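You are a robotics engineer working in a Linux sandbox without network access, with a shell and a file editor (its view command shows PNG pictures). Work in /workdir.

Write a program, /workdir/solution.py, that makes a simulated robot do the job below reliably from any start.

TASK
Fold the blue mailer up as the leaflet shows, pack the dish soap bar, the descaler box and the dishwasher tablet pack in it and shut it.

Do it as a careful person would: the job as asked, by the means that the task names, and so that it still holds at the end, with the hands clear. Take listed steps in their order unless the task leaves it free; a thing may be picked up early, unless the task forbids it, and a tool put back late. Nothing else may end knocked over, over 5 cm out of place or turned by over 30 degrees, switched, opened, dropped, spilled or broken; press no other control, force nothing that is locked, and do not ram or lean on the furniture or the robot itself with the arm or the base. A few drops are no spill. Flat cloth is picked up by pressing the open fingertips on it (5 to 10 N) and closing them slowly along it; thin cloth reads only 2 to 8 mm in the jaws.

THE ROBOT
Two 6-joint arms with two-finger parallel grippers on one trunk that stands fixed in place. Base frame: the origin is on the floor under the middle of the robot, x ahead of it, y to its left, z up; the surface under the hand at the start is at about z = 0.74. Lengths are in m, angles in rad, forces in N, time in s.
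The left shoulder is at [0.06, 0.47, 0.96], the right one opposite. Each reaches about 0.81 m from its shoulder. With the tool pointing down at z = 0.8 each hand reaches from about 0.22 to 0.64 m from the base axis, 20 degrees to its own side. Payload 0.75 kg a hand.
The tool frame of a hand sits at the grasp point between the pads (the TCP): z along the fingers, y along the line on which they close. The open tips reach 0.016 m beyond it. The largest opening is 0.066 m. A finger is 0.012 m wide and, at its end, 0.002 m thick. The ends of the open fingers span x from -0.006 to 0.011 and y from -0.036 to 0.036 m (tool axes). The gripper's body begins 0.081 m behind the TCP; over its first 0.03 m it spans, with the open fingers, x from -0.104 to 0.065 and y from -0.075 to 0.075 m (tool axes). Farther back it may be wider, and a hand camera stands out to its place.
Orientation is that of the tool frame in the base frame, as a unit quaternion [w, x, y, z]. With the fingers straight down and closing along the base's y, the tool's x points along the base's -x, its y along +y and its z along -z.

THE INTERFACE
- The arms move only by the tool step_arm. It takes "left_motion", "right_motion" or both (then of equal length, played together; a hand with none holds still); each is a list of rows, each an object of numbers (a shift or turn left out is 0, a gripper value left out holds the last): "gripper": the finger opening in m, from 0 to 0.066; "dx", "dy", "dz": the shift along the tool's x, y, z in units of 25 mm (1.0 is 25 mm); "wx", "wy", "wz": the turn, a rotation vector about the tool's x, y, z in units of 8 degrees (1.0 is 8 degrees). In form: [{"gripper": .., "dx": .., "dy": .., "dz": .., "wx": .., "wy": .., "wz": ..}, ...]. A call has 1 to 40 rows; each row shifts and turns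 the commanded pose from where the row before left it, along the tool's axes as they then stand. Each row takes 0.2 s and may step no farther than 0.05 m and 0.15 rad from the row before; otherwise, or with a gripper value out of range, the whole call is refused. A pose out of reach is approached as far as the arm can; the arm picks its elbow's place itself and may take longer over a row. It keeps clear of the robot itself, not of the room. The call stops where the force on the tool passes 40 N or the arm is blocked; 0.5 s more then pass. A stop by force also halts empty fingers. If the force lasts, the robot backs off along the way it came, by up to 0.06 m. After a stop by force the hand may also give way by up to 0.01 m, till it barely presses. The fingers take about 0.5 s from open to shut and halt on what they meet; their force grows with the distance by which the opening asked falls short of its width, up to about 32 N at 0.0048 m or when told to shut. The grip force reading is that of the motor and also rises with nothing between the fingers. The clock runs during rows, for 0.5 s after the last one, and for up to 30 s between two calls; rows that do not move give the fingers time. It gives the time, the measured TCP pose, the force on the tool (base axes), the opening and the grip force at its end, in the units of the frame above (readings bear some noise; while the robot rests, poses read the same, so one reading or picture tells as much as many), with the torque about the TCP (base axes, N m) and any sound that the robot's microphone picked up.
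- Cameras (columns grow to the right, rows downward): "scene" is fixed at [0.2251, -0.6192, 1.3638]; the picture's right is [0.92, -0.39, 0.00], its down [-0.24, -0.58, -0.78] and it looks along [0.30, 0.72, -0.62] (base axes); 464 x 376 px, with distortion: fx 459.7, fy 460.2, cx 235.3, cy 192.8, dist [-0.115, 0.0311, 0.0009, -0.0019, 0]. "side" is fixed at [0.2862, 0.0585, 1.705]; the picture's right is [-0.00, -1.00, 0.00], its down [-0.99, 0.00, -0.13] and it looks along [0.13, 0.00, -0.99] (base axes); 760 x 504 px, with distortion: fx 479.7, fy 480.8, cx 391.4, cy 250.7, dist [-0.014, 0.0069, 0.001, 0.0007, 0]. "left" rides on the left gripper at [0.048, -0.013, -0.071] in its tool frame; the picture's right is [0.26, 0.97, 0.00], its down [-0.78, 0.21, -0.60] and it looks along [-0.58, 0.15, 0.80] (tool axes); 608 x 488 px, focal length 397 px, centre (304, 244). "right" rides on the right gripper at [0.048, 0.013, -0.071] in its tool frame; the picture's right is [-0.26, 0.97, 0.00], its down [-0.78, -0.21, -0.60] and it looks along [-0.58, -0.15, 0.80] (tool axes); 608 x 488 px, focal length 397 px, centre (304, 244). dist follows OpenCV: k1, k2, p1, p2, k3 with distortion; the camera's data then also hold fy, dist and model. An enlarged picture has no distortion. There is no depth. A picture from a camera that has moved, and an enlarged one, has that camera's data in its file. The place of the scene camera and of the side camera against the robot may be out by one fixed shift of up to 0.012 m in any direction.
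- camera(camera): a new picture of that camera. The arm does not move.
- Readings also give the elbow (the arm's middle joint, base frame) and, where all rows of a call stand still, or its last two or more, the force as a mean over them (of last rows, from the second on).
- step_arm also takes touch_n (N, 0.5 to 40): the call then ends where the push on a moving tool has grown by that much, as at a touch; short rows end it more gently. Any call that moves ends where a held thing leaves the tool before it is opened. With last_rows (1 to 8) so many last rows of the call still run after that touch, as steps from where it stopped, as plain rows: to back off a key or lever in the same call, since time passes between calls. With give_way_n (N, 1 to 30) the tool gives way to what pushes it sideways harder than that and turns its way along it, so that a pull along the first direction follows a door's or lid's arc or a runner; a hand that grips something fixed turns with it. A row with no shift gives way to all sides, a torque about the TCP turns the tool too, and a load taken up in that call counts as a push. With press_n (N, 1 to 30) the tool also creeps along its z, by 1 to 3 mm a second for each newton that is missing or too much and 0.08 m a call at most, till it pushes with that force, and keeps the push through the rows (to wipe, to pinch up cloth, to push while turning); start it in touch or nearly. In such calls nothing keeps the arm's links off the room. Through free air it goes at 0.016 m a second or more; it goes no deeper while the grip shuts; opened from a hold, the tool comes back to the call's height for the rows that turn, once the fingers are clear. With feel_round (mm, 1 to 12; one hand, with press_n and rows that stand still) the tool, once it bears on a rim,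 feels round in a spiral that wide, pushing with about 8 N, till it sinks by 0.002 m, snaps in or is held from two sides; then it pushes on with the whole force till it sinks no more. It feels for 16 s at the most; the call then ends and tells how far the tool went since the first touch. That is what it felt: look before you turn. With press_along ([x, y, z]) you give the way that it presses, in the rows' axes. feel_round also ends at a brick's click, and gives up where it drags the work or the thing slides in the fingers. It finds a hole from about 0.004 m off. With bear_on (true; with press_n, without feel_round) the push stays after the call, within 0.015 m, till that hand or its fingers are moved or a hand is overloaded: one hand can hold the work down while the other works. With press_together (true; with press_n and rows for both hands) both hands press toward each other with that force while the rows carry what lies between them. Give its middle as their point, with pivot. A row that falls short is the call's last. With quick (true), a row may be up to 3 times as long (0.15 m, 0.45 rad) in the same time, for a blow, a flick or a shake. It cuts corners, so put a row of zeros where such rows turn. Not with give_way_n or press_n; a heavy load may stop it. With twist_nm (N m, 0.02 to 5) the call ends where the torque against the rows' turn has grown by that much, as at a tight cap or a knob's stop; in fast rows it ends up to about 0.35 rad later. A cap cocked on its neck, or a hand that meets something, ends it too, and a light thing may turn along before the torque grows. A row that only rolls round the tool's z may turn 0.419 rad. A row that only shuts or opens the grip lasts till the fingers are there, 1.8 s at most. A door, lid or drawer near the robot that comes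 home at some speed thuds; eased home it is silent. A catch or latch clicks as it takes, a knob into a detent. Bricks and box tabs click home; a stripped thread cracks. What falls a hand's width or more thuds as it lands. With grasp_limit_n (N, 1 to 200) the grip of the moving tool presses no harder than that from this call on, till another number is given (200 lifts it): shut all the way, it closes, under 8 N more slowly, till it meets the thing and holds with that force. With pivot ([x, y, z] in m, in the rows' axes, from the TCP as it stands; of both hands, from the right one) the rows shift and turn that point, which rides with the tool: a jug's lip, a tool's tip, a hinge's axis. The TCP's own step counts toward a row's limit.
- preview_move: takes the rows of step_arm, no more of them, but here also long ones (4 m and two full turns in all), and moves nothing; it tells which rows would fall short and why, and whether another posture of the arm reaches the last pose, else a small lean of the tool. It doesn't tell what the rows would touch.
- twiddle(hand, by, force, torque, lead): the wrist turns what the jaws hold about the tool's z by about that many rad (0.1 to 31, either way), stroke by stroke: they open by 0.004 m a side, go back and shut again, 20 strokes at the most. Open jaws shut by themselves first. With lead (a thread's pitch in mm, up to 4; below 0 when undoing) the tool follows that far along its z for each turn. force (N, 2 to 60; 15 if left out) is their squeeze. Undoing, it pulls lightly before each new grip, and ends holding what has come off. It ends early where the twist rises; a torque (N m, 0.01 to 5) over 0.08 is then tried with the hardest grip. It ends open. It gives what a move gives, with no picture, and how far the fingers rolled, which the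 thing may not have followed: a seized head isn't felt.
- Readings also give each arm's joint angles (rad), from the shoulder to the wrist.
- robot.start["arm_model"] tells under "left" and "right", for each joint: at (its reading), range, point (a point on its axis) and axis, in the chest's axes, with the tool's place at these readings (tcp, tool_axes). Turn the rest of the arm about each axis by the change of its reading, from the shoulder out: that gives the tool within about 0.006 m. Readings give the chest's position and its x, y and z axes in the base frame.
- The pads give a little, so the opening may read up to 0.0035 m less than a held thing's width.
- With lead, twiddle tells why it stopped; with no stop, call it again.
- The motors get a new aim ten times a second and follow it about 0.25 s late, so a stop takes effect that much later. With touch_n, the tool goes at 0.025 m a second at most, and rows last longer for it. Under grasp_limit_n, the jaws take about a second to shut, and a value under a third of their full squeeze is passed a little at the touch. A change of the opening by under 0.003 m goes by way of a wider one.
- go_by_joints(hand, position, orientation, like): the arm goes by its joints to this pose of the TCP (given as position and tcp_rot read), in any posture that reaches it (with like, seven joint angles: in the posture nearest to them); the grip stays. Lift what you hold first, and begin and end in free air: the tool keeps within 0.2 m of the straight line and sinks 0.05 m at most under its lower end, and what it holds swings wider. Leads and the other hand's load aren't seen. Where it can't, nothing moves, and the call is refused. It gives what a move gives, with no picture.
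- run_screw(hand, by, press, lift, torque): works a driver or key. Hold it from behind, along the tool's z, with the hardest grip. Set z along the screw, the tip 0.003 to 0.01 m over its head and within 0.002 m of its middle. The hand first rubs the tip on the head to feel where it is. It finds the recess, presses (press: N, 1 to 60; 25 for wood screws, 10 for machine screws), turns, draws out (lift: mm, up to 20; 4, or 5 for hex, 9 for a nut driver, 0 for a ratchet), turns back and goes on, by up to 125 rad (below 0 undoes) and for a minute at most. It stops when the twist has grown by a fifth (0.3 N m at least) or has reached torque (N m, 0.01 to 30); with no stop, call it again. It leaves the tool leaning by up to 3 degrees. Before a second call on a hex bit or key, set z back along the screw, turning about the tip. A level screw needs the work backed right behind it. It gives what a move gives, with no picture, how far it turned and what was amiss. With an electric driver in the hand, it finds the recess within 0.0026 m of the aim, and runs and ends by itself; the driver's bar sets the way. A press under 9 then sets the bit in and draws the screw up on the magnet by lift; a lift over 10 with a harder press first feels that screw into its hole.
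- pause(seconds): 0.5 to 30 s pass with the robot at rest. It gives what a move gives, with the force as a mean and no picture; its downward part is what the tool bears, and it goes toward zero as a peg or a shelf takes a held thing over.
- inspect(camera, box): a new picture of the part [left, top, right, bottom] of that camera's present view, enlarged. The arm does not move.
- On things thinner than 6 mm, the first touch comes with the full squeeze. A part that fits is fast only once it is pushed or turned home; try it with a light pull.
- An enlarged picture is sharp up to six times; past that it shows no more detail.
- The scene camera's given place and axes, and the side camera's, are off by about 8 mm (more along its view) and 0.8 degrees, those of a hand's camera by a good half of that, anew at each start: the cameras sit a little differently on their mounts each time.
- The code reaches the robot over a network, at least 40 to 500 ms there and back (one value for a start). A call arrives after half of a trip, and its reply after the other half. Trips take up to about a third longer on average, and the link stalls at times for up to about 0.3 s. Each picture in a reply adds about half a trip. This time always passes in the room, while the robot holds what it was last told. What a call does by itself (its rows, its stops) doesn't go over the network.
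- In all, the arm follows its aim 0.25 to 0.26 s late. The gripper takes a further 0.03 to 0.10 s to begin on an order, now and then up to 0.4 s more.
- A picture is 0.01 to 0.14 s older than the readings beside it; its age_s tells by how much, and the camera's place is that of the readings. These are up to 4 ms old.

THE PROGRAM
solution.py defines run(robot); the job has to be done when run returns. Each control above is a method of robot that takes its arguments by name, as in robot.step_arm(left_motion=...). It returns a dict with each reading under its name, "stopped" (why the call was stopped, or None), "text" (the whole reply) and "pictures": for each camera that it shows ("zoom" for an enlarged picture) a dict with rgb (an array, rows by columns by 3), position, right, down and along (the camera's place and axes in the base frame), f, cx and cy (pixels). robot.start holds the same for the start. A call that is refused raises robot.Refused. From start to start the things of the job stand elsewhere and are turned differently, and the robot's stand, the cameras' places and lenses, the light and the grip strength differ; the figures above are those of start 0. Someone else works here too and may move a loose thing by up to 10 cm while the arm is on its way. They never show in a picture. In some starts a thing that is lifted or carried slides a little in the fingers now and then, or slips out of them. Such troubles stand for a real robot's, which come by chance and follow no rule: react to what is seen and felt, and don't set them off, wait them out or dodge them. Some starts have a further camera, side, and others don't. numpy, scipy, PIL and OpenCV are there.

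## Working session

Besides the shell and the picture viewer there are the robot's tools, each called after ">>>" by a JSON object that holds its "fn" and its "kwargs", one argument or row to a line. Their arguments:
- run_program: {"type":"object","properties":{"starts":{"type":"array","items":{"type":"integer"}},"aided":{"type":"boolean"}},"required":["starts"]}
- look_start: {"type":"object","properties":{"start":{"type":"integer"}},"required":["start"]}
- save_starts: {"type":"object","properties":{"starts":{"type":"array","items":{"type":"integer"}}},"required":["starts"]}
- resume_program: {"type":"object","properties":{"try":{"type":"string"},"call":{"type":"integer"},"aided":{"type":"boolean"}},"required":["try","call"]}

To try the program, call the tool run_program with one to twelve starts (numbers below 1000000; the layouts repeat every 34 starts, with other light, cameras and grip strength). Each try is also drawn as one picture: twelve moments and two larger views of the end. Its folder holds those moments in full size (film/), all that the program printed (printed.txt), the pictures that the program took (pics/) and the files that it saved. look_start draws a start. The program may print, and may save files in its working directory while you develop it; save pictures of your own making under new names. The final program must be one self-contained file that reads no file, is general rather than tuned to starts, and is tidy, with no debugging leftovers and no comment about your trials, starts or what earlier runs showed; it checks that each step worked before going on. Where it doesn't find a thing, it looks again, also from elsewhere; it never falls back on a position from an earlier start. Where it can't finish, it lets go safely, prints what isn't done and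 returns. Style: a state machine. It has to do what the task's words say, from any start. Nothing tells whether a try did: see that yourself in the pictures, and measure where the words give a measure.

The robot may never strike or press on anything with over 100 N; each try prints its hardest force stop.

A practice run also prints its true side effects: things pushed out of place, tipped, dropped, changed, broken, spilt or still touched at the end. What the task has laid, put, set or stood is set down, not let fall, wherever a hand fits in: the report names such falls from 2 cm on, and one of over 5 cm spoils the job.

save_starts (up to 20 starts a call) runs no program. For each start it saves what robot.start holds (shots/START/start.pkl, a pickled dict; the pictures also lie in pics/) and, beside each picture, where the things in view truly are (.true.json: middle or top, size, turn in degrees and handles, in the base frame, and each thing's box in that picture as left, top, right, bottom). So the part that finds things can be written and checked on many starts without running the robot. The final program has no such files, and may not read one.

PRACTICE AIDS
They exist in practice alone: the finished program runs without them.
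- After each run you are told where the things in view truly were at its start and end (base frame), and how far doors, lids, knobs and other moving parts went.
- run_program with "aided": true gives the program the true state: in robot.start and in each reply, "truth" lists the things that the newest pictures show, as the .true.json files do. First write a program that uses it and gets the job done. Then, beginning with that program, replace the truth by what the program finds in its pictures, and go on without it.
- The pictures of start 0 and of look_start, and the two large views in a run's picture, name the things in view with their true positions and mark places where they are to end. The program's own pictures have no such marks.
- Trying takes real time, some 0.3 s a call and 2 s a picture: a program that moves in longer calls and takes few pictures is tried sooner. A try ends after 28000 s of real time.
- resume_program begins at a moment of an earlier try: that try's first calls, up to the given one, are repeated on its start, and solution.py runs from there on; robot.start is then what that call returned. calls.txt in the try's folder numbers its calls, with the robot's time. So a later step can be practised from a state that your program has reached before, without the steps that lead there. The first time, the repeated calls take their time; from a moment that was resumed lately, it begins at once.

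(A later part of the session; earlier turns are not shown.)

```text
truly, parts that move: blue mailer right back ear turns from 90 (shut) to 0 (open) degrees: 0 at the start, 0 to 0 on the way, 0 at the end; blue mailer right lid wing turns from 90 (shut) to 0 (open) degrees: 0 at the start, 0 to 0 on the way, 0 at the end; blue mailer right wall top turns from 90 (shut) to 0 (open) degrees: -0 at the start, -0 to -0 on the way, -0 at the end; blue mailer right outer wall turns from 90 (shut) to 0 (open) degrees: -0 at the start, -0 to -0 on the way, -0 at the end; blue mailer right inner wall turns from 90 (shut) to 0 (open) degrees: -0 at the start, -0 to -0 on the way, -0 at the end; blue mailer back wall turns from 90 (shut) to 0 (open) degrees: -0 at the start, -0 to -0 on the way, -0 at the end; blue mailer left front ear turns from 90 (shut) to 0 (open) degrees: -0 at the start, -0 to -0 on the way, -0 at the end; blue mailer lid turns from 90 (shut) to 0 (open) degrees: -0 at the start, -0 to -0 on the way, -0 at the end
== survey call 0 t=0
[ 450. -135.  -38.]
skip 1 (0, 1, -2) (-1, 1, 0)
skip 1 (0, 1, -0.65) (1, 0, 0)
skip 1 (0, 1, -0.5) (1, 0, -1)
skip 1 (0, 1, -0.75) (0, 0, -1)
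skip 1 (0, 1, -0.4) (-1, 0, -1)
skip 1 (0, 1, -1.2) (-1, 0, -0.3)
calls 62 time 88.9

start 6: the program ran to its end; ended at 106 s after 70 calls; force stops 0; side effects: none; picture: runs/064_start6/film.png
truly, at the start (base frame, m): blue mailer middle [0.365, -0.029, 0.741], turned -127.0 degrees; dish soap bar middle [0.316, 0.228, 0.749], turned 21.0 degrees; blue mailer inside top [0.368, -0.032, 0.743], turned -127.0 degrees; descaler box middle [0.515, 0.229, 0.748], turned -91.0 degrees; dishwasher tablet pack middle [0.52, -0.316, 0.748], turned -39.0 degrees; blue mailer left front ear middle [0.365, 0.096, 0.741], turned to -0.0 degrees (shut 90.0, open 0.0); blue mailer front wall middle [0.304, 0.017, 0.741], turned to 0.0 degrees (shut 90.0, open 0.0); blue mailer left outer wall middle [0.434, 0.063, 0.741], turned to -0.0 degrees (shut 90.0, open 0.0); blue mailer left wall top middle [0.455, 0.091, 0.741], turned to -0.0 degrees (shut 90.0, open 0.0); blue mailer left inner wall middle [0.476, 0.118, 0.741], turned to -0.0 degrees (shut 90.0, open 0.0); blue mailer left back ear middle [0.485, 0.005, 0.741], turned to 0.0 degrees (shut 90.0, open 0.0); vent tube middle [0.422, 0.375, 0.8], turned -90.0 degrees; blue mailer right front ear middle [0.245, -0.063, 0.741], turned to -0.0 degrees (shut 90.0, open 0.0); blue mailer back wall middle [0.427, -0.076, 0.741], turned to -0.0 degrees (shut 90.0, open 0.0); blue mailer right outer wall middle [0.296, -0.121, 0.741], turned to -0.0 degrees (shut 90.0, open 0.0); blue mailer right wall top middle [0.275, -0.149, 0.741], turned to -0.0 degrees (shut 90.0, open 0.0)
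truly, at the end (base frame, m): blue mailer middle [0.365, -0.029, 0.741], turned -127.0 degrees; dish soap bar middle [0.316, 0.228, 0.749], turned 21.0 degrees; blue mailer inside top [0.368, -0.032, 0.743], turned -127.0 degrees; descaler box middle [0.515, 0.229, 0.748], turned -91.0 degrees; dishwasher tablet pack middle [0.52, -0.316, 0.748], turned -39.0 degrees; vent tube middle [0.422, 0.375, 0.8], turned -90.0 degrees; vent tube middle [0.492, 0.375, 0.8], turned -90.0 degrees; bottle teat middle [0.402, 0.465, 0.758], turned -90.0 degrees; vent tube middle [0.562, 0.375, 0.8], turned -90.0 degrees; bottle teat middle [0.487, 0.465, 0.758], turned -90.0 degrees; pink teat cover middle [0.362, 0.59, 0.759], turned -90.0 degrees; blue mailer right inner wall middle [0.254, -0.176, 0.741], turned to -0.0 degrees (shut 90.0, open 0.0); blue mailer right lid wing middle [0.429, -0.196, 0.741], turned to 0.0 degrees (shut 90.0, open 0.0); blue mailer right wall top middle [0.275, -0.149, 0.741], turned to -0.0 degrees (shut 90.0, open 0.0); blue mailer right back ear middle [0.365, -0.154, 0.741], turned to 0.0 degrees (shut 90.0, open 0.0); blue mailer right outer wall middle [0.296, -0.121, 0.741], turned to -0.0 degrees (shut 90.0, open 0.0)
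truly, parts that move: blue mailer left front ear turns from 90 (shut) to 0 (open) degrees: -0 at the start, -0 to -0 on the way, -0 at the end; blue mailer front wall turns from 90 (shut) to 0 (open) degrees: 0 at the start, 0 to 0 on the way, 0 at the end; blue mailer left outer wall turns from 90 (shut) to 0 (open) degrees: -0 at the start, -0 to -0 on the way, -0 at the end; blue mailer left wall top turns from 90 (shut) to 0 (open) degrees: -0 at the start, -0 to -0 on the way, -0 at the end; blue mailer left inner wall turns from 90 (shut) to 0 (open) degrees: -0 at the start, -0 to -0 on the way, -0 at the end; blue mailer left back ear turns from 90 (shut) to 0 (open) degrees: 0 at the start, 0 to 0 on the way, 0 at the end; blue mailer right front ear turns from 90 (shut) to 0 (open) degrees: -0 at the start, -0 to -0 on the way, -0 at the end; blue mailer back wall turns from 90 (shut) to 0 (open) degrees: -0 at the start, -0 to -0 on the way, -0 at the end
== survey call 0 t=0
[365. -35. -34.]
skip 1 (0, 1, -2) (-1, 1, 0)
skip 1 (0, 1, -0.65) (1, 0, 0)
skip 1 (0, 1, -0.5) (1, 0, -1)
skip 1 (0, 1, -0.75) (0, 0, -1)
skip 1 (-0.3, 1, -0.7) (-1, 0, -1)
skip 1 (0, 1, -0.4) (-1, 0, -1)
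skip 1 (0, 1, -1.2) (-1, 0, -0.3)
calls 70 time 105.5

start 10: the program ran to its end; ended at 83 s after 66 calls; force stops 0; side effects: none; picture: runs/064_start10/film.png
truly, at the start (base frame, m): blue mailer middle [0.258, 0.016, 0.741], turned -100.0 degrees; dish soap bar middle [0.347, 0.318, 0.749], turned -43.0 degrees; blue mailer inside top [0.262, 0.016, 0.743], turned -100.0 degrees; descaler box middle [0.487, 0.207, 0.748], turned -115.0 degrees; dishwasher tablet pack middle [0.5, -0.214, 0.748], turned -12.0 degrees; vent tube middle [0.392, 0.425, 0.8], turned -90.0 degrees; blue mailer left inner wall middle [0.291, 0.197, 0.741], turned to -0.0 degrees (shut 90.0, open 0.0); vent tube middle [0.322, 0.425, 0.8], turned -90.0 degrees; blue mailer left wall top middle [0.285, 0.164, 0.741], turned to -0.0 degrees (shut 90.0, open 0.0); vent tube middle [0.462, 0.425, 0.8], turned -90.0 degrees; blue mailer left back ear middle [0.35, 0.101, 0.741], turned to 0.0 degrees (shut 90.0, open 0.0); blue mailer left outer wall middle [0.279, 0.129, 0.741], turned to -0.0 degrees (shut 90.0, open 0.0); blue mailer left lid wing middle [0.424, 0.083, 0.741], turned to 0.0 degrees (shut 90.0, open 0.0); blue mailer right back ear middle [0.315, -0.095, 0.741], turned to 0.0 degrees (shut 90.0, open 0.0); blue mailer right lid wing middle [0.391, -0.104, 0.741], turned to 0.0 degrees (shut 90.0, open 0.0); blue mailer back wall middle [0.334, 0.003, 0.741], turned to -0.0 degrees (shut 90.0, open 0.0)
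truly, at the end (base frame, m): blue mailer middle [0.258, 0.016, 0.741], turned -100.0 degrees; dish soap bar middle [0.347, 0.318, 0.749], turned -43.0 degrees; blue mailer inside top [0.262, 0.016, 0.743], turned -100.0 degrees; descaler box middle [0.487, 0.207, 0.748], turned -115.0 degrees; dishwasher tablet pack middle [0.5, -0.214, 0.748], turned -12.0 degrees; vent tube middle [0.322, 0.425, 0.8], turned -90.0 degrees; vent tube middle [0.392, 0.425, 0.8], turned -90.0 degrees; vent tube middle [0.462, 0.425, 0.8], turned -90.0 degrees; bottle teat middle [0.302, 0.515, 0.758], turned -90.0 degrees; bottle teat middle [0.387, 0.515, 0.758], turned -90.0 degrees; blue mailer left inner wall middle [0.291, 0.197, 0.741], turned to -0.0 degrees (shut 90.0, open 0.0); bottle teat middle [0.472, 0.515, 0.758], turned -90.0 degrees; blue mailer left wall top middle [0.285, 0.164, 0.741], turned to -0.0 degrees (shut 90.0, open 0.0); pink teat cover middle [0.262, 0.64, 0.759], turned -90.0 degrees; blue mailer right inner wall middle [0.226, -0.165, 0.741], turned to -0.0 degrees (shut 90.0, open 0.0); blue mailer left outer wall middle [0.279, 0.129, 0.741], turned to -0.0 degrees (shut 90.0, open 0.0)
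truly, parts that move: blue mailer left inner wall turns from 90 (shut) to 0 (open) degrees: -0 at the start, -0 to -0 on the way, -0 at the end; blue mailer left wall top turns from 90 (shut) to 0 (open) degrees: -0 at the start, -0 to -0 on the way, -0 at the end; blue mailer left back ear turns from 90 (shut) to 0 (open) degrees: 0 at the start, 0 to 0 on the way, 0 at the end; blue mailer left outer wall turns from 90 (shut) to 0 (open) degrees: -0 at the start, -0 to -0 on the way, -0 at the end; blue mailer left lid wing turns from 90 (shut) to 0 (open) degrees: 0 at the start, 0 to 0 on the way, 0 at the end; blue mailer right back ear turns from 90 (shut) to 0 (open) degrees: 0 at the start, 0 to 0 on the way, 0 at the end; blue mailer right lid wing turns from 90 (shut) to 0 (open) degrees: 0 at the start, 0 to 0 on the way, 0 at the end; blue mailer back wall turns from 90 (shut) to 0 (open) degrees: -0 at the start, -0 to -0 on the way, -0 at the end
== survey call 0 t=0
[260.  20. -10.]
skip 1 (0, 1, -2) (-1, 1, 0)
skip 1 (0, 1, -1) (1, 0, 0)
skip 1 (0, 1, -0.65) (1, 0, 0)
skip 1 (0, 1, -0.5) (1, 0, -1)
skip 1 (0, 1, -0.75) (0, 0, -1)
skip 1 (-0.3, 1, -0.7) (-1, 0, -1)
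skip 1 (0, 1, -0.4) (-1, 0, -1)
skip 1 (0, 1, -1.2) (-1, 0, -0.3)
skip -1 (0, 1, -0.65) (1, 0, 0)
calls 66 time 82.7

start 12: the program ran to its end; ended at 105 s after 68 calls; force stops 0; side effects: none; picture: runs/064_start12/film.png
truly, at the start (base frame, m): blue mailer middle [0.27, -0.037, 0.741], turned -90.0 degrees; dish soap bar middle [0.407, 0.175, 0.749], turned 123.0 degrees; blue mailer inside top [0.274, -0.037, 0.743], turned -90.0 degrees; descaler box middle [0.278, 0.285, 0.748], turned 27.0 degrees; dishwasher tablet pack middle [0.544, -0.233, 0.748], turned -39.0 degrees; blue mailer right back ear middle [0.345, -0.137, 0.741], turned to 0.0 degrees (shut 90.0, open 0.0); blue mailer right lid wing middle [0.421, -0.133, 0.741], turned to 0.0 degrees (shut 90.0, open 0.0); vent tube middle [0.372, 0.325, 0.8], turned -90.0 degrees; vent tube middle [0.442, 0.325, 0.8], turned -90.0 degrees; blue mailer right wall top middle [0.269, -0.187, 0.741], turned to -0.0 degrees (shut 90.0, open 0.0); blue mailer right outer wall middle [0.269, -0.152, 0.741], turned to -0.0 degrees (shut 90.0, open 0.0); blue mailer right inner wall middle [0.269, -0.221, 0.741], turned to -0.0 degrees (shut 90.0, open 0.0); blue mailer back wall middle [0.348, -0.037, 0.741], turned to -0.0 degrees (shut 90.0, open 0.0); blue mailer lid middle [0.423, -0.038, 0.741], turned to -0.0 degrees (shut 90.0, open 0.0); vent tube middle [0.512, 0.325, 0.8], turned -90.0 degrees; blue mailer tuck flap middle [0.494, -0.039, 0.741], turned to -0.0 degrees (shut 90.0, open 0.0)
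truly, at the end (base frame, m): blue mailer middle [0.27, -0.037, 0.741], turned -90.0 degrees; dish soap bar middle [0.407, 0.175, 0.749], turned 123.0 degrees; blue mailer inside top [0.274, -0.037, 0.743], turned -90.0 degrees; descaler box middle [0.278, 0.285, 0.748], turned 27.0 degrees; dishwasher tablet pack middle [0.544, -0.233, 0.748], turned -39.0 degrees; vent tube middle [0.372, 0.325, 0.8], turned -90.0 degrees; vent tube middle [0.442, 0.325, 0.8], turned -90.0 degrees; bottle teat middle [0.352, 0.415, 0.758], turned -90.0 degrees; bottle teat middle [0.437, 0.415, 0.758], turned -90.0 degrees; pink teat cover middle [0.312, 0.54, 0.759], turned -90.0 degrees; vent tube middle [0.512, 0.325, 0.8], turned -90.0 degrees; blue mailer right inner wall middle [0.269, -0.221, 0.741], turned to -0.0 degrees (shut 90.0, open 0.0); blue mailer right wall top middle [0.269, -0.187, 0.741], turned to -0.0 degrees (shut 90.0, open 0.0); bottle teat middle [0.522, 0.415, 0.758], turned -90.0 degrees; blue mailer right outer wall middle [0.269, -0.152, 0.741], turned to -0.0 degrees (shut 90.0, open 0.0); blue mailer left inner wall middle [0.272, 0.147, 0.741], turned to -0.0 degrees (shut 90.0, open 0.0)
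truly, parts that move: blue mailer right back ear turns from 90 (shut) to 0 (open) degrees: 0 at the start, 0 to 0 on the way, 0 at the end; blue mailer right lid wing turns from 90 (shut) to 0 (open) degrees: 0 at the start, 0 to 0 on the way, 0 at the end; blue mailer right wall top turns from 90 (shut) to 0 (open) degrees: -0 at the start, -0 to -0 on the way, -0 at the end; blue mailer right outer wall turns from 90 (shut) to 0 (open) degrees: -0 at the start, -0 to -0 on the way, -0 at the end; blue mailer right inner wall turns from 90 (shut) to 0 (open) degrees: -0 at the start, -0 to -0 on the way, -0 at the end; blue mailer back wall turns from 90 (shut) to 0 (open) degrees: -0 at the start, -0 to -0 on the way, -0 at the end; blue mailer lid turns from 90 (shut) to 0 (open) degrees: -0 at the start, -0 to -0 on the way, -0 at the end; blue mailer tuck flap turns from 90 (shut) to 0 (open) degrees: -0 at the start, -0 to -0 on the way, -0 at the end
== survey call 0 t=0
[275. -45.   2.]
skip 1 (0, 1, -2) (-1, 1, 0)
skip 1 (0, 1, -0.65) (1, 0, 0)
skip 1 (0, 1, -0.5) (1, 0, -1)
skip 1 (0, 1, -0.75) (0, 0, -1)
skip 1 (-0.3, 1, -0.7) (-1, 0, -1)
skip 1 (0, 1, -0.4) (-1, 0, -1)
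skip 1 (0, 1, -1.2) (-1, 0, -0.3)
skip -1 (0, 1, -0.65) (1, 0, 0)
calls 68 time 105.1

start 15: the program ran to its end; ended at 93 s after 70 calls; force stops 0; side effects: none; picture: runs/064_start15/film.png
truly, at the start (base frame, m): blue mailer middle [0.347, -0.048, 0.741], turned -129.0 degrees; dish soap bar middle [0.535, 0.175, 0.749], turned 43.0 degrees; blue mailer inside top [0.35, -0.05, 0.743], turned -129.0 degrees; descaler box middle [0.36, 0.237, 0.748], turned 81.0 degrees; dishwasher tablet pack middle [0.373, -0.308, 0.748], turned -9.0 degrees; blue mailer right back ear middle [0.343, -0.173, 0.741], turned to 0.0 degrees (shut 90.0, open 0.0); blue mailer right outer wall middle [0.274, -0.137, 0.741], turned to -0.0 degrees (shut 90.0, open 0.0); blue mailer right wall top middle [0.252, -0.165, 0.741], turned to -0.0 degrees (shut 90.0, open 0.0); blue mailer right inner wall middle [0.231, -0.191, 0.741], turned to -0.0 degrees (shut 90.0, open 0.0); blue mailer back wall middle [0.407, -0.096, 0.741], turned to -0.0 degrees (shut 90.0, open 0.0); blue mailer right lid wing middle [0.405, -0.217, 0.741], turned to 0.0 degrees (shut 90.0, open 0.0); blue mailer right front ear middle [0.225, -0.078, 0.741], turned to -0.0 degrees (shut 90.0, open 0.0); blue mailer lid middle [0.465, -0.144, 0.741], turned to -0.0 degrees (shut 90.0, open 0.0); blue mailer front wall middle [0.287, 0.0, 0.741], turned to 0.0 degrees (shut 90.0, open 0.0); blue mailer left front ear middle [0.35, 0.077, 0.741], turned to -0.0 degrees (shut 90.0, open 0.0); blue mailer left back ear middle [0.468, -0.018, 0.741], turned to 0.0 degrees (shut 90.0, open 0.0)
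truly, at the end (base frame, m): blue mailer middle [0.347, -0.048, 0.741], turned -129.0 degrees; dish soap bar middle [0.535, 0.175, 0.749], turned 43.0 degrees; blue mailer inside top [0.35, -0.05, 0.743], turned -129.0 degrees; descaler box middle [0.36, 0.237, 0.748], turned 81.0 degrees; dishwasher tablet pack middle [0.373, -0.308, 0.748], turned -9.0 degrees; vent tube middle [0.372, 0.375, 0.8], turned -90.0 degrees; vent tube middle [0.442, 0.375, 0.8], turned -90.0 degrees; bottle teat middle [0.352, 0.465, 0.758], turned -90.0 degrees; vent tube middle [0.512, 0.375, 0.8], turned -90.0 degrees; bottle teat middle [0.437, 0.465, 0.758], turned -90.0 degrees; pink teat cover middle [0.312, 0.59, 0.759], turned -90.0 degrees; blue mailer right lid wing middle [0.405, -0.217, 0.741], turned to 0.0 degrees (shut 90.0, open 0.0); blue mailer right inner wall middle [0.231, -0.191, 0.741], turned to -0.0 degrees (shut 90.0, open 0.0); blue mailer right back ear middle [0.343, -0.173, 0.741], turned to 0.0 degrees (shut 90.0, open 0.0); bottle teat middle [0.522, 0.465, 0.758], turned -90.0 degrees; blue mailer right wall top middle [0.252, -0.165, 0.741], turned to -0.0 degrees (shut 90.0, open 0.0)
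truly, parts that move: blue mailer right back ear turns from 90 (shut) to 0 (open) degrees: 0 at the start, 0 to 0 on the way, 0 at the end; blue mailer right outer wall turns from 90 (shut) to 0 (open) degrees: -0 at the start, -0 to -0 on the way, -0 at the end; blue mailer right wall top turns from 90 (shut) to 0 (open) degrees: -0 at the start, -0 to -0 on the way, -0 at the end; blue mailer right inner wall turns from 90 (shut) to 0 (open) degrees: -0 at the start, -0 to -0 on the way, -0 at the end; blue mailer back wall turns from 90 (shut) to 0 (open) degrees: -0 at the start, -0 to -0 on the way, -0 at the end; blue mailer right lid wing turns from 90 (shut) to 0 (open) degrees: 0 at the start, 0 to 0 on the way, 0 at the end; blue mailer right front ear turns from 90 (shut) to 0 (open) degrees: -0 at the start, -0 to -0 on the way, -0 at the end; blue mailer lid turns from 90 (shut) to 0 (open) degrees: -0 at the start, -0 to -0 on the way, -0 at the end
== survey call 0 t=0
[345. -55. -38.]
skip 1 (0, 1, -2) (-1, 1, 0)
skip 1 (0, 1, -0.65) (1, 0, 0)
skip 1 (0, 1, -0.5) (1, 0, -1)
skip 1 (0, 1, -0.75) (0, 0, -1)
skip 1 (-0.3, 1, -0.7) (-1, 0, -1)
skip 1 (0, 1, -0.4) (-1, 0, -1)
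skip 1 (0, 1, -1.2) (-1, 0, -0.3)
calls 70 time 93.1

start 17: the program ran to its end; ended at 50 s after 39 calls; force stops 0; side effects: none; picture: runs/064_start17/film.png
truly, at the start (base frame, m): blue mailer middle [0.331, -0.111, 0.741], turned -74.0 degrees; dish soap bar middle [0.34, 0.214, 0.749], turned 84.0 degrees; blue mailer inside top [0.335, -0.11, 0.743], turned -74.0 degrees; descaler box middle [0.463, 0.128, 0.748], turned 144.0 degrees; dishwasher tablet pack middle [0.637, -0.272, 0.748], turned 134.0 degrees; blue mailer right outer wall middle [0.364, -0.221, 0.741], turned to -0.0 degrees (shut 90.0, open 0.0); blue mailer right wall top middle [0.373, -0.255, 0.741], turned to -0.0 degrees (shut 90.0, open 0.0); blue mailer right front ear middle [0.287, -0.228, 0.741], turned to -0.0 degrees (shut 90.0, open 0.0); blue mailer right back ear middle [0.432, -0.185, 0.741], turned to 0.0 degrees (shut 90.0, open 0.0); blue mailer right inner wall middle [0.383, -0.287, 0.741], turned to -0.0 degrees (shut 90.0, open 0.0); blue mailer front wall middle [0.258, -0.133, 0.741], turned to -0.0 degrees (shut 90.0, open 0.0); blue mailer back wall middle [0.405, -0.089, 0.741], turned to -0.0 degrees (shut 90.0, open 0.0); blue mailer right lid wing middle [0.503, -0.159, 0.741], turned to 0.0 degrees (shut 90.0, open 0.0); blue mailer lid middle [0.477, -0.068, 0.741], turned to -0.0 degrees (shut 90.0, open 0.0); vent tube middle [0.422, 0.325, 0.8], turned -90.0 degrees; blue mailer left inner wall middle [0.279, 0.065, 0.741], turned to -0.0 degrees (shut 90.0, open 0.0)
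truly, at the end (base frame, m): blue mailer middle [0.331, -0.111, 0.741], turned -74.0 degrees; dish soap bar middle [0.34, 0.214, 0.749], turned 84.0 degrees; blue mailer inside top [0.335, -0.11, 0.743], turned -74.0 degrees; descaler box middle [0.463, 0.128, 0.748], turned 144.0 degrees; dishwasher tablet pack middle [0.637, -0.272, 0.748], turned 134.0 degrees; blue mailer back wall middle [0.405, -0.089, 0.741], turned to -0.0 degrees (shut 90.0, open 0.0); blue mailer left outer wall middle [0.299, -0.001, 0.741], turned to -0.0 degrees (shut 90.0, open 0.0); blue mailer left back ear middle [0.375, 0.006, 0.741], turned to 0.0 degrees (shut 90.0, open 0.0); blue mailer front wall middle [0.258, -0.133, 0.741], turned to -0.0 degrees (shut 90.0, open 0.0); blue mailer left wall top middle [0.289, 0.033, 0.741], turned to -0.0 degrees (shut 90.0, open 0.0); blue mailer left front ear middle [0.231, -0.037, 0.741], turned to -0.0 degrees (shut 90.0, open 0.0); blue mailer lid middle [0.477, -0.068, 0.741], turned to -0.0 degrees (shut 90.0, open 0.0); blue mailer left lid wing middle [0.45, 0.023, 0.741], turned to 0.0 degrees (shut 90.0, open 0.0); blue mailer left inner wall middle [0.279, 0.065, 0.741], turned to -0.0 degrees (shut 90.0, open 0.0); blue mailer right back ear middle [0.432, -0.185, 0.741], turned to 0.0 degrees (shut 90.0, open 0.0); blue mailer right outer wall middle [0.364, -0.221, 0.741], turned to -0.0 degrees (shut 90.0, open 0.0)
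truly, parts that move: blue mailer right outer wall turns from 90 (shut) to 0 (open) degrees: -0 at the start, -0 to -0 on the way, -0 at the end; blue mailer right wall top turns from 90 (shut) to 0 (open) degrees: -0 at the start, -0 to -0 on the way, -0 at the end; blue mailer right front ear turns from 90 (shut) to 0 (open) degrees: -0 at the start, -0 to -0 on the way, -0 at the end; blue mailer right back ear turns from 90 (shut) to 0 (open) degrees: 0 at the start, 0 to 0 on the way, 0 at the end; blue mailer right inner wall turns from 90 (shut) to 0 (open) degrees: -0 at the start, -0 to -0 on the way, -0 at the end; blue mailer front wall turns from 90 (shut) to 0 (open) degrees: -0 at the start, -0 to -0 on the way, -0 at the end; blue mailer back wall turns from 90 (shut) to 0 (open) degrees: -0 at the start, -0 to -0 on the way, -0 at the end; blue mailer right lid wing turns from 90 (shut) to 0 (open) degrees: 0 at the start, 0 to 0 on the way, 0 at the end
== survey call 0 t=0
[ 345. -115.   18.]
skip 1 (0, 1, -2) (-1, 1, 0)
skip 1 (0, 1, -0.65) (1, 0, 0)
skip 1 (0, 1, -0.5) (1, 0, -1)
skip 1 (0, 1, -0.75) (0, 0, -1)
skip 1 (-0.3, 1, -0.7) (-1, 0, -1)
skip 1 (0, 1, -0.4) (-1, 0, -1)
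Traceback (most recent call last):
  File "solution.py", line 844, in run
    try: job.run()
         ~~~~~~~^^
  File "solution.py", line 756, in run
    def run(self): self.step("survey")
                   ~~~~~~~~~^^^^^^^^^^
  File "solution.py", line 833, in _logged_step
    return _step(s, state)
  File "solution.py", line 755, in step
    def step(self, state): return getattr(self, state)()
                                  ~~~~~~~~~~~~~~~~~~~~^^
  File "solution.py", line 777, in survey
    b.play({k: [rest[k]]}, pace=40, swing=0.125)
    ~~~~~~^^^^^^^^^^^^^^^^^^^^^^^^^^^^^^^^^^^^^^
  File "solution.py", line 685, in play
    reply = self.take(self.robot.step_arm(**{name: rows[first:first + 40] for name, rows in motions.items()}, **options))
                      ~~~~~~~~~~~~~~~~~~~^^^^^^^^^^^^^^^^^^^^^^^^^^^^^^^^^^^^^^^^^^^^^^^^^^^^^^^^^^^^^^^^^^^^^^^^^^^^^^^
  File "solution.py", line 792, in g
    s.n += 1; r = f(*a, **kw); s.last = r; s.t = r.get("time", s.t)
                  ~^^^^^^^^^^
Refused: row 1 steps farther than a row can; nothing moved

calls 39 time 49.0

start 21: the program ran to its end; ended at 86 s after 70 calls; force stops 0; side effects: none; picture: runs/064_start21/film.png
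truly, at the start (base frame, m): blue mailer middle [0.367, 0.008, 0.741], turned -118.0 degrees; dish soap bar middle [0.337, 0.281, 0.749], turned 41.0 degrees; blue mailer inside top [0.37, 0.006, 0.743], turned -118.0 degrees; descaler box middle [0.596, 0.146, 0.748], turned 53.0 degrees; dishwasher tablet pack middle [0.356, -0.287, 0.748], turned 165.0 degrees; blue mailer left front ear middle [0.347, 0.131, 0.741], turned to -0.0 degrees (shut 90.0, open 0.0); blue mailer left wall top middle [0.437, 0.14, 0.741], turned to -0.0 degrees (shut 90.0, open 0.0); blue mailer left inner wall middle [0.453, 0.17, 0.741], turned to -0.0 degrees (shut 90.0, open 0.0); blue mailer left outer wall middle [0.42, 0.11, 0.741], turned to -0.0 degrees (shut 90.0, open 0.0); blue mailer front wall middle [0.299, 0.044, 0.741], turned to 0.0 degrees (shut 90.0, open 0.0); blue mailer left back ear middle [0.48, 0.061, 0.741], turned to 0.0 degrees (shut 90.0, open 0.0); vent tube middle [0.422, 0.425, 0.8], turned -90.0 degrees; vent tube middle [0.492, 0.425, 0.8], turned -90.0 degrees; blue mailer back wall middle [0.435, -0.028, 0.741], turned to -0.0 degrees (shut 90.0, open 0.0); blue mailer right wall top middle [0.297, -0.125, 0.741], turned to -0.0 degrees (shut 90.0, open 0.0); blue mailer right outer wall middle [0.313, -0.094, 0.741], turned to -0.0 degrees (shut 90.0, open 0.0)
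truly, at the end (base frame, m): blue mailer middle [0.367, 0.008, 0.741], turned -118.0 degrees; dish soap bar middle [0.337, 0.281, 0.749], turned 41.0 degrees; blue mailer inside top [0.37, 0.006, 0.743], turned -118.0 degrees; descaler box middle [0.596, 0.146, 0.748], turned 53.0 degrees; dishwasher tablet pack middle [0.356, -0.287, 0.748], turned 165.0 degrees; vent tube middle [0.422, 0.425, 0.8], turned -90.0 degrees; vent tube middle [0.492, 0.425, 0.8], turned -90.0 degrees; bottle teat middle [0.402, 0.515, 0.758], turned -90.0 degrees; vent tube middle [0.562, 0.425, 0.8], turned -90.0 degrees; bottle teat middle [0.487, 0.515, 0.758], turned -90.0 degrees; blue mailer right inner wall middle [0.281, -0.155, 0.741], turned to -0.0 degrees (shut 90.0, open 0.0); pink teat cover middle [0.362, 0.64, 0.759], turned -90.0 degrees; blue mailer left front ear middle [0.347, 0.131, 0.741], turned to -0.0 degrees (shut 90.0, open 0.0); blue mailer right wall top middle [0.297, -0.125, 0.741], turned to -0.0 degrees (shut 90.0, open 0.0); blue mailer left inner wall middle [0.453, 0.17, 0.741], turned to -0.0 degrees (shut 90.0, open 0.0); blue mailer left wall top middle [0.437, 0.14, 0.741], turned to -0.0 degrees (shut 90.0, open 0.0)
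truly, parts that move: blue mailer left front ear turns from 90 (shut) to 0 (open) degrees: -0 at the start, -0 to -0 on the way, -0 at the end; blue mailer left wall top turns from 90 (shut) to 0 (open) degrees: -0 at the start, -0 to -0 on the way, -0 at the end; blue mailer left inner wall turns from 90 (shut) to 0 (open) degrees: -0 at the start, -0 to -0 on the way, -0 at the end; blue mailer left outer wall turns from 90 (shut) to 0 (open) degrees: -0 at the start, -0 to -0 on the way, -0 at the end; blue mailer front wall turns from 90 (shut) to 0 (open) degrees: 0 at the start, 0 to 0 on the way, 0 at the end; blue mailer left back ear turns from 90 (shut) to 0 (open) degrees: 0 at the start, 0 to 0 on the way, 0 at the end; blue mailer back wall turns from 90 (shut) to 0 (open) degrees: -0 at the start, -0 to -0 on the way, -0 at the end; blue mailer right wall top turns from 90 (shut) to 0 (open) degrees: -0 at the start, -0 to -0 on the way, -0 at the end
== survey call 0 t=0
[365.   5. -30.]
skip 1 (0, 1, -2) (-1, 1, 0)
skip 1 (0, 1, -0.65) (1, 0, 0)
skip 1 (0, 1, -0.5) (1, 0, -1)
skip 1 (0, 1, -0.75) (0, 0, -1)
skip 1 (-0.3, 1, -0.7) (-1, 0, -1)
skip 1 (0, 1, -0.4) (-1, 0, -1)
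skip 1 (0, 1, -1.2) (-1, 0, -0.3)
calls 70 time 86.0

start 23: the program ran to its end; ended at 97 s after 68 calls; force stops 0; side effects: none; picture: runs/064_start23/film.png
truly, at the start (base frame, m): blue mailer middle [0.284, -0.029, 0.741], turned -107.0 degrees; dish soap bar middle [0.292, 0.293, 0.749], turned -115.0 degrees; blue mailer inside top [0.288, -0.03, 0.743], turned -107.0 degrees; descaler box middle [0.4, 0.243, 0.748], turned 104.0 degrees; dishwasher tablet pack middle [0.391, -0.255, 0.748], turned -114.0 degrees; vent tube middle [0.462, 0.425, 0.8], turned -90.0 degrees; vent tube middle [0.392, 0.425, 0.8], turned -90.0 degrees; vent tube middle [0.322, 0.425, 0.8], turned -90.0 degrees; blue mailer left inner wall middle [0.338, 0.147, 0.741], turned to -0.0 degrees (shut 90.0, open 0.0); mailer leaflet middle [0.643, 0.108, 0.873], turned -75.0 degrees; blue mailer left wall top middle [0.328, 0.115, 0.741], turned to -0.0 degrees (shut 90.0, open 0.0); blue mailer right outer wall middle [0.251, -0.139, 0.741], turned to -0.0 degrees (shut 90.0, open 0.0); blue mailer back wall middle [0.358, -0.051, 0.741], turned to -0.0 degrees (shut 90.0, open 0.0); blue mailer front wall middle [0.211, -0.006, 0.741], turned to 0.0 degrees (shut 90.0, open 0.0); blue mailer right back ear middle [0.327, -0.146, 0.741], turned to 0.0 degrees (shut 90.0, open 0.0); blue mailer left outer wall middle [0.318, 0.081, 0.741], turned to -0.0 degrees (shut 90.0, open 0.0)
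truly, at the end (base frame, m): blue mailer middle [0.284, -0.029, 0.741], turned -107.0 degrees; dish soap bar middle [0.292, 0.293, 0.749], turned -115.0 degrees; blue mailer inside top [0.288, -0.03, 0.743], turned -107.0 degrees; descaler box middle [0.4, 0.243, 0.748], turned 104.0 degrees; dishwasher tablet pack middle [0.391, -0.255, 0.748], turned -114.0 degrees; vent tube middle [0.322, 0.425, 0.8], turned -90.0 degrees; vent tube middle [0.392, 0.425, 0.8], turned -90.0 degrees; vent tube middle [0.462, 0.425, 0.8], turned -90.0 degrees; bottle teat middle [0.302, 0.515, 0.758], turned -90.0 degrees; bottle teat middle [0.387, 0.515, 0.758], turned -90.0 degrees; blue mailer right inner wall middle [0.23, -0.204, 0.741], turned to -0.0 degrees (shut 90.0, open 0.0); bottle teat middle [0.472, 0.515, 0.758], turned -90.0 degrees; blue mailer right wall top middle [0.24, -0.172, 0.741], turned to -0.0 degrees (shut 90.0, open 0.0); blue mailer right back ear middle [0.327, -0.146, 0.741], turned to 0.0 degrees (shut 90.0, open 0.0); blue mailer right lid wing middle [0.401, -0.164, 0.741], turned to 0.0 degrees (shut 90.0, open 0.0); pink teat cover middle [0.262, 0.64, 0.759], turned -90.0 degrees
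truly, parts that move: blue mailer left inner wall turns from 90 (shut) to 0 (open) degrees: -0 at the start, -0 to -0 on the way, -0 at the end; blue mailer left wall top turns from 90 (shut) to 0 (open) degrees: -0 at the start, -0 to -0 on the way, -0 at the end; blue mailer right outer wall turns from 90 (shut) to 0 (open) degrees: -0 at the start, -0 to -0 on the way, -0 at the end; blue mailer back wall turns from 90 (shut) to 0 (open) degrees: -0 at the start, -0 to -0 on the way, -0 at the end; blue mailer front wall turns from 90 (shut) to 0 (open) degrees: 0 at the start, 0 to 0 on the way, 0 at the end; blue mailer right back ear turns from 90 (shut) to 0 (open) degrees: 0 at the start, 0 to 0 on the way, 0 at the end; blue mailer left outer wall turns from 90 (shut) to 0 (open) degrees: -0 at the start, -0 to -0 on the way, -0 at the end; blue mailer left front ear turns from 90 (shut) to 0 (open) degrees: -0 at the start, -0 to -0 on the way, -0 at the end
== survey call 0 t=0
[285. -40. -18.]
skip 1 (0, 1, -2) (-1, 1, 0)
skip 1 (0, 1, -0.65) (1, 0, 0)
skip 1 (0, 1, -0.5) (1, 0, -1)
skip 1 (0, 1, -0.75) (0, 0, -1)
skip 1 (-0.3, 1, -0.7) (-1, 0, -1)
skip 1 (0, 1, -0.4) (-1, 0, -1)
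skip 1 (0, 1, -1.2) (-1, 0, -0.3)
skip -1 (0, 1, -0.65) (1, 0, 0)
calls 68 time 96.8

start 28: the program ran to its end; ended at 76 s after 62 calls; force stops 0; side effects: none; picture: runs/064_start28/film.png
truly, at the start (base frame, m): blue mailer middle [0.416, -0.161, 0.741], turned -92.0 degrees; dish soap bar middle [0.324, 0.159, 0.749], turned -132.0 degrees; blue mailer inside top [0.42, -0.161, 0.743], turned -92.0 degrees; descaler box middle [0.515, 0.147, 0.748], turned 40.0 degrees; dishwasher tablet pack middle [0.559, -0.353, 0.748], turned 127.0 degrees; vent tube middle [0.422, 0.275, 0.8], turned -90.0 degrees; blue mailer left inner wall middle [0.423, 0.022, 0.741], turned to -0.0 degrees (shut 90.0, open 0.0); blue mailer right outer wall middle [0.411, -0.276, 0.741], turned to -0.0 degrees (shut 90.0, open 0.0); blue mailer right wall top middle [0.41, -0.311, 0.741], turned to -0.0 degrees (shut 90.0, open 0.0); blue mailer left wall top middle [0.422, -0.011, 0.741], turned to -0.0 degrees (shut 90.0, open 0.0); blue mailer right inner wall middle [0.409, -0.345, 0.741], turned to -0.0 degrees (shut 90.0, open 0.0); blue mailer right front ear middle [0.337, -0.258, 0.741], turned to -0.0 degrees (shut 90.0, open 0.0); vent tube middle [0.492, 0.275, 0.8], turned -90.0 degrees; blue mailer left front ear middle [0.344, -0.059, 0.741], turned to -0.0 degrees (shut 90.0, open 0.0); blue mailer right back ear middle [0.487, -0.264, 0.741], turned to 0.0 degrees (shut 90.0, open 0.0); blue mailer left outer wall middle [0.42, -0.046, 0.741], turned to -0.0 degrees (shut 90.0, open 0.0)
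truly, at the end (base frame, m): blue mailer middle [0.416, -0.161, 0.741], turned -92.0 degrees; dish soap bar middle [0.324, 0.159, 0.749], turned -132.0 degrees; blue mailer inside top [0.42, -0.161, 0.743], turned -92.0 degrees; descaler box middle [0.515, 0.147, 0.748], turned 40.0 degrees; dishwasher tablet pack middle [0.559, -0.353, 0.748], turned 127.0 degrees; vent tube middle [0.422, 0.275, 0.8], turned -90.0 degrees; pink teat cover middle [0.362, 0.49, 0.759], turned -90.0 degrees; bottle teat middle [0.402, 0.365, 0.758], turned -90.0 degrees; blue mailer right inner wall middle [0.409, -0.345, 0.741], turned to -0.0 degrees (shut 90.0, open 0.0); blue mailer right wall top middle [0.41, -0.311, 0.741], turned to -0.0 degrees (shut 90.0, open 0.0); vent tube middle [0.492, 0.275, 0.8], turned -90.0 degrees; blue mailer right front ear middle [0.337, -0.258, 0.741], turned to -0.0 degrees (shut 90.0, open 0.0); blue mailer right outer wall middle [0.411, -0.276, 0.741], turned to -0.0 degrees (shut 90.0, open 0.0); bottle teat middle [0.487, 0.365, 0.758], turned -90.0 degrees; blue mailer right back ear middle [0.487, -0.264, 0.741], turned to 0.0 degrees (shut 90.0, open 0.0); vent tube middle [0.562, 0.275, 0.8], turned -90.0 degrees
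truly, parts that move: blue mailer left inner wall turns from 90 (shut) to 0 (open) degrees: -0 at the start, -0 to -0 on the way, -0 at the end; blue mailer right outer wall turns from 90 (shut) to 0 (open) degrees: -0 at the start, -0 to -0 on the way, -0 at the end; blue mailer right wall top turns from 90 (shut) to 0 (open) degrees: -0 at the start, -0 to -0 on the way, -0 at the end; blue mailer left wall top turns from 90 (shut) to 0 (open) degrees: -0 at the start, -0 to -0 on the way, -0 at the end; blue mailer right inner wall turns from 90 (shut) to 0 (open) degrees: -0 at the start, -0 to -0 on the way, -0 at the end; blue mailer right front ear turns from 90 (shut) to 0 (open) degrees: -0 at the start, -0 to -0 on the way, -0 at the end; blue mailer left front ear turns from 90 (shut) to 0 (open) degrees: -0 at the start, -0 to -0 on the way, -0 at the end; blue mailer right back ear turns from 90 (shut) to 0 (open) degrees: 0 at the start, 0 to 0 on the way, 0 at the end
== survey call 0 t=0
[ 420. -165.   -2.]
skip 1 (0, 1, -2) (-1, 1, 0)
skip 1 (0, 1, -0.65) (1, 0, 0)
skip 1 (0, 1, -0.5) (1, 0, -1)
skip 1 (0, 1, -0.75) (0, 0, -1)
skip 1 (0, 1, -0.4) (-1, 0, -1)
skip 1 (0, 1, -1.2) (-1, 0, -0.3)
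calls 62 time 76.3

start 33: the program ran to its end; ended at 82 s after 70 calls; force stops 0; side effects: none; picture: runs/064_start33/film.png
truly, at the start (base frame, m): blue mailer middle [0.398, -0.026, 0.741], turned -56.0 degrees; dish soap bar middle [0.347, 0.296, 0.749], turned 6.0 degrees; blue mailer inside top [0.401, -0.024, 0.743], turned -56.0 degrees; descaler box middle [0.535, 0.235, 0.748], turned 34.0 degrees; dishwasher tablet pack middle [0.661, -0.243, 0.748], turned -156.0 degrees; blue mailer front wall middle [0.334, -0.069, 0.741], turned to 0.0 degrees (shut 90.0, open 0.0); blue mailer right front ear middle [0.39, -0.151, 0.741], turned to -0.0 degrees (shut 90.0, open 0.0); blue mailer left front ear middle [0.28, 0.015, 0.741], turned to -0.0 degrees (shut 90.0, open 0.0); blue mailer right outer wall middle [0.462, -0.122, 0.741], turned to -0.0 degrees (shut 90.0, open 0.0); blue mailer right wall top middle [0.481, -0.151, 0.741], turned to -0.0 degrees (shut 90.0, open 0.0); blue mailer back wall middle [0.462, 0.016, 0.741], turned to -0.0 degrees (shut 90.0, open 0.0); blue mailer left outer wall middle [0.334, 0.069, 0.741], turned to -0.0 degrees (shut 90.0, open 0.0); blue mailer right back ear middle [0.516, -0.068, 0.741], turned to 0.0 degrees (shut 90.0, open 0.0); blue mailer right inner wall middle [0.5, -0.18, 0.741], turned to -0.0 degrees (shut 90.0, open 0.0); blue mailer left wall top middle [0.315, 0.098, 0.741], turned to -0.0 degrees (shut 90.0, open 0.0); blue mailer left back ear middle [0.406, 0.098, 0.741], turned to 0.0 degrees (shut 90.0, open 0.0)
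truly, at the end (base frame, m): blue mailer middle [0.398, -0.026, 0.741], turned -56.0 degrees; dish soap bar middle [0.347, 0.296, 0.749], turned 6.0 degrees; blue mailer inside top [0.401, -0.024, 0.743], turned -56.0 degrees; descaler box middle [0.535, 0.235, 0.748], turned 34.0 degrees; dishwasher tablet pack middle [0.661, -0.243, 0.748], turned -156.0 degrees; vent tube middle [0.422, 0.375, 0.8], turned -90.0 degrees; vent tube middle [0.492, 0.375, 0.8], turned -90.0 degrees; bottle teat middle [0.402, 0.465, 0.758], turned -90.0 degrees; vent tube middle [0.562, 0.375, 0.8], turned -90.0 degrees; bottle teat middle [0.487, 0.465, 0.758], turned -90.0 degrees; pink teat cover middle [0.362, 0.59, 0.759], turned -90.0 degrees; blue mailer right front ear middle [0.39, -0.151, 0.741], turned to -0.0 degrees (shut 90.0, open 0.0); blue mailer left inner wall middle [0.296, 0.127, 0.741], turned to -0.0 degrees (shut 90.0, open 0.0); bottle teat middle [0.572, 0.465, 0.758], turned -90.0 degrees; blue mailer right inner wall middle [0.5, -0.18, 0.741], turned to -0.0 degrees (shut 90.0, open 0.0); blue mailer left wall top middle [0.315, 0.098, 0.741], turned to -0.0 degrees (shut 90.0, open 0.0)
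truly, parts that move: blue mailer front wall turns from 90 (shut) to 0 (open) degrees: 0 at the start, 0 to 0 on the way, 0 at the end; blue mailer right front ear turns from 90 (shut) to 0 (open) degrees: -0 at the start, -0 to -0 on the way, -0 at the end; blue mailer left front ear turns from 90 (shut) to 0 (open) degrees: -0 at the start, -0 to -0 on the way, -0 at the end; blue mailer right outer wall turns from 90 (shut) to 0 (open) degrees: -0 at the start, -0 to -0 on the way, -0 at the end; blue mailer right wall top turns from 90 (shut) to 0 (open) degrees: -0 at the start, -0 to -0 on the way, -0 at the end; blue mailer back wall turns from 90 (shut) to 0 (open) degrees: -0 at the start, -0 to -0 on the way, -0 at the end; blue mailer left outer wall turns from 90 (shut) to 0 (open) degrees: -0 at the start, -0 to -0 on the way, -0 at the end; blue mailer right back ear turns from 90 (shut) to 0 (open) degrees: 0 at the start, 0 to 0 on the way, 0 at the end
== survey call 0 t=0
[395. -15.  34.]
skip 1 (0, 1, -2) (-1, 1, 0)
skip 1 (0, 1, -0.65) (1, 0, 0)
skip 1 (0, 1, -0.5) (1, 0, -1)
skip 1 (0, 1, -0.75) (0, 0, -1)
skip 1 (-0.3, 1, -0.7) (-1, 0, -1)
skip 1 (0, 1, -0.4) (-1, 0, -1)
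skip 1 (0, 1, -1.2) (-1, 0, -0.3)
calls 70 time 81.5
```

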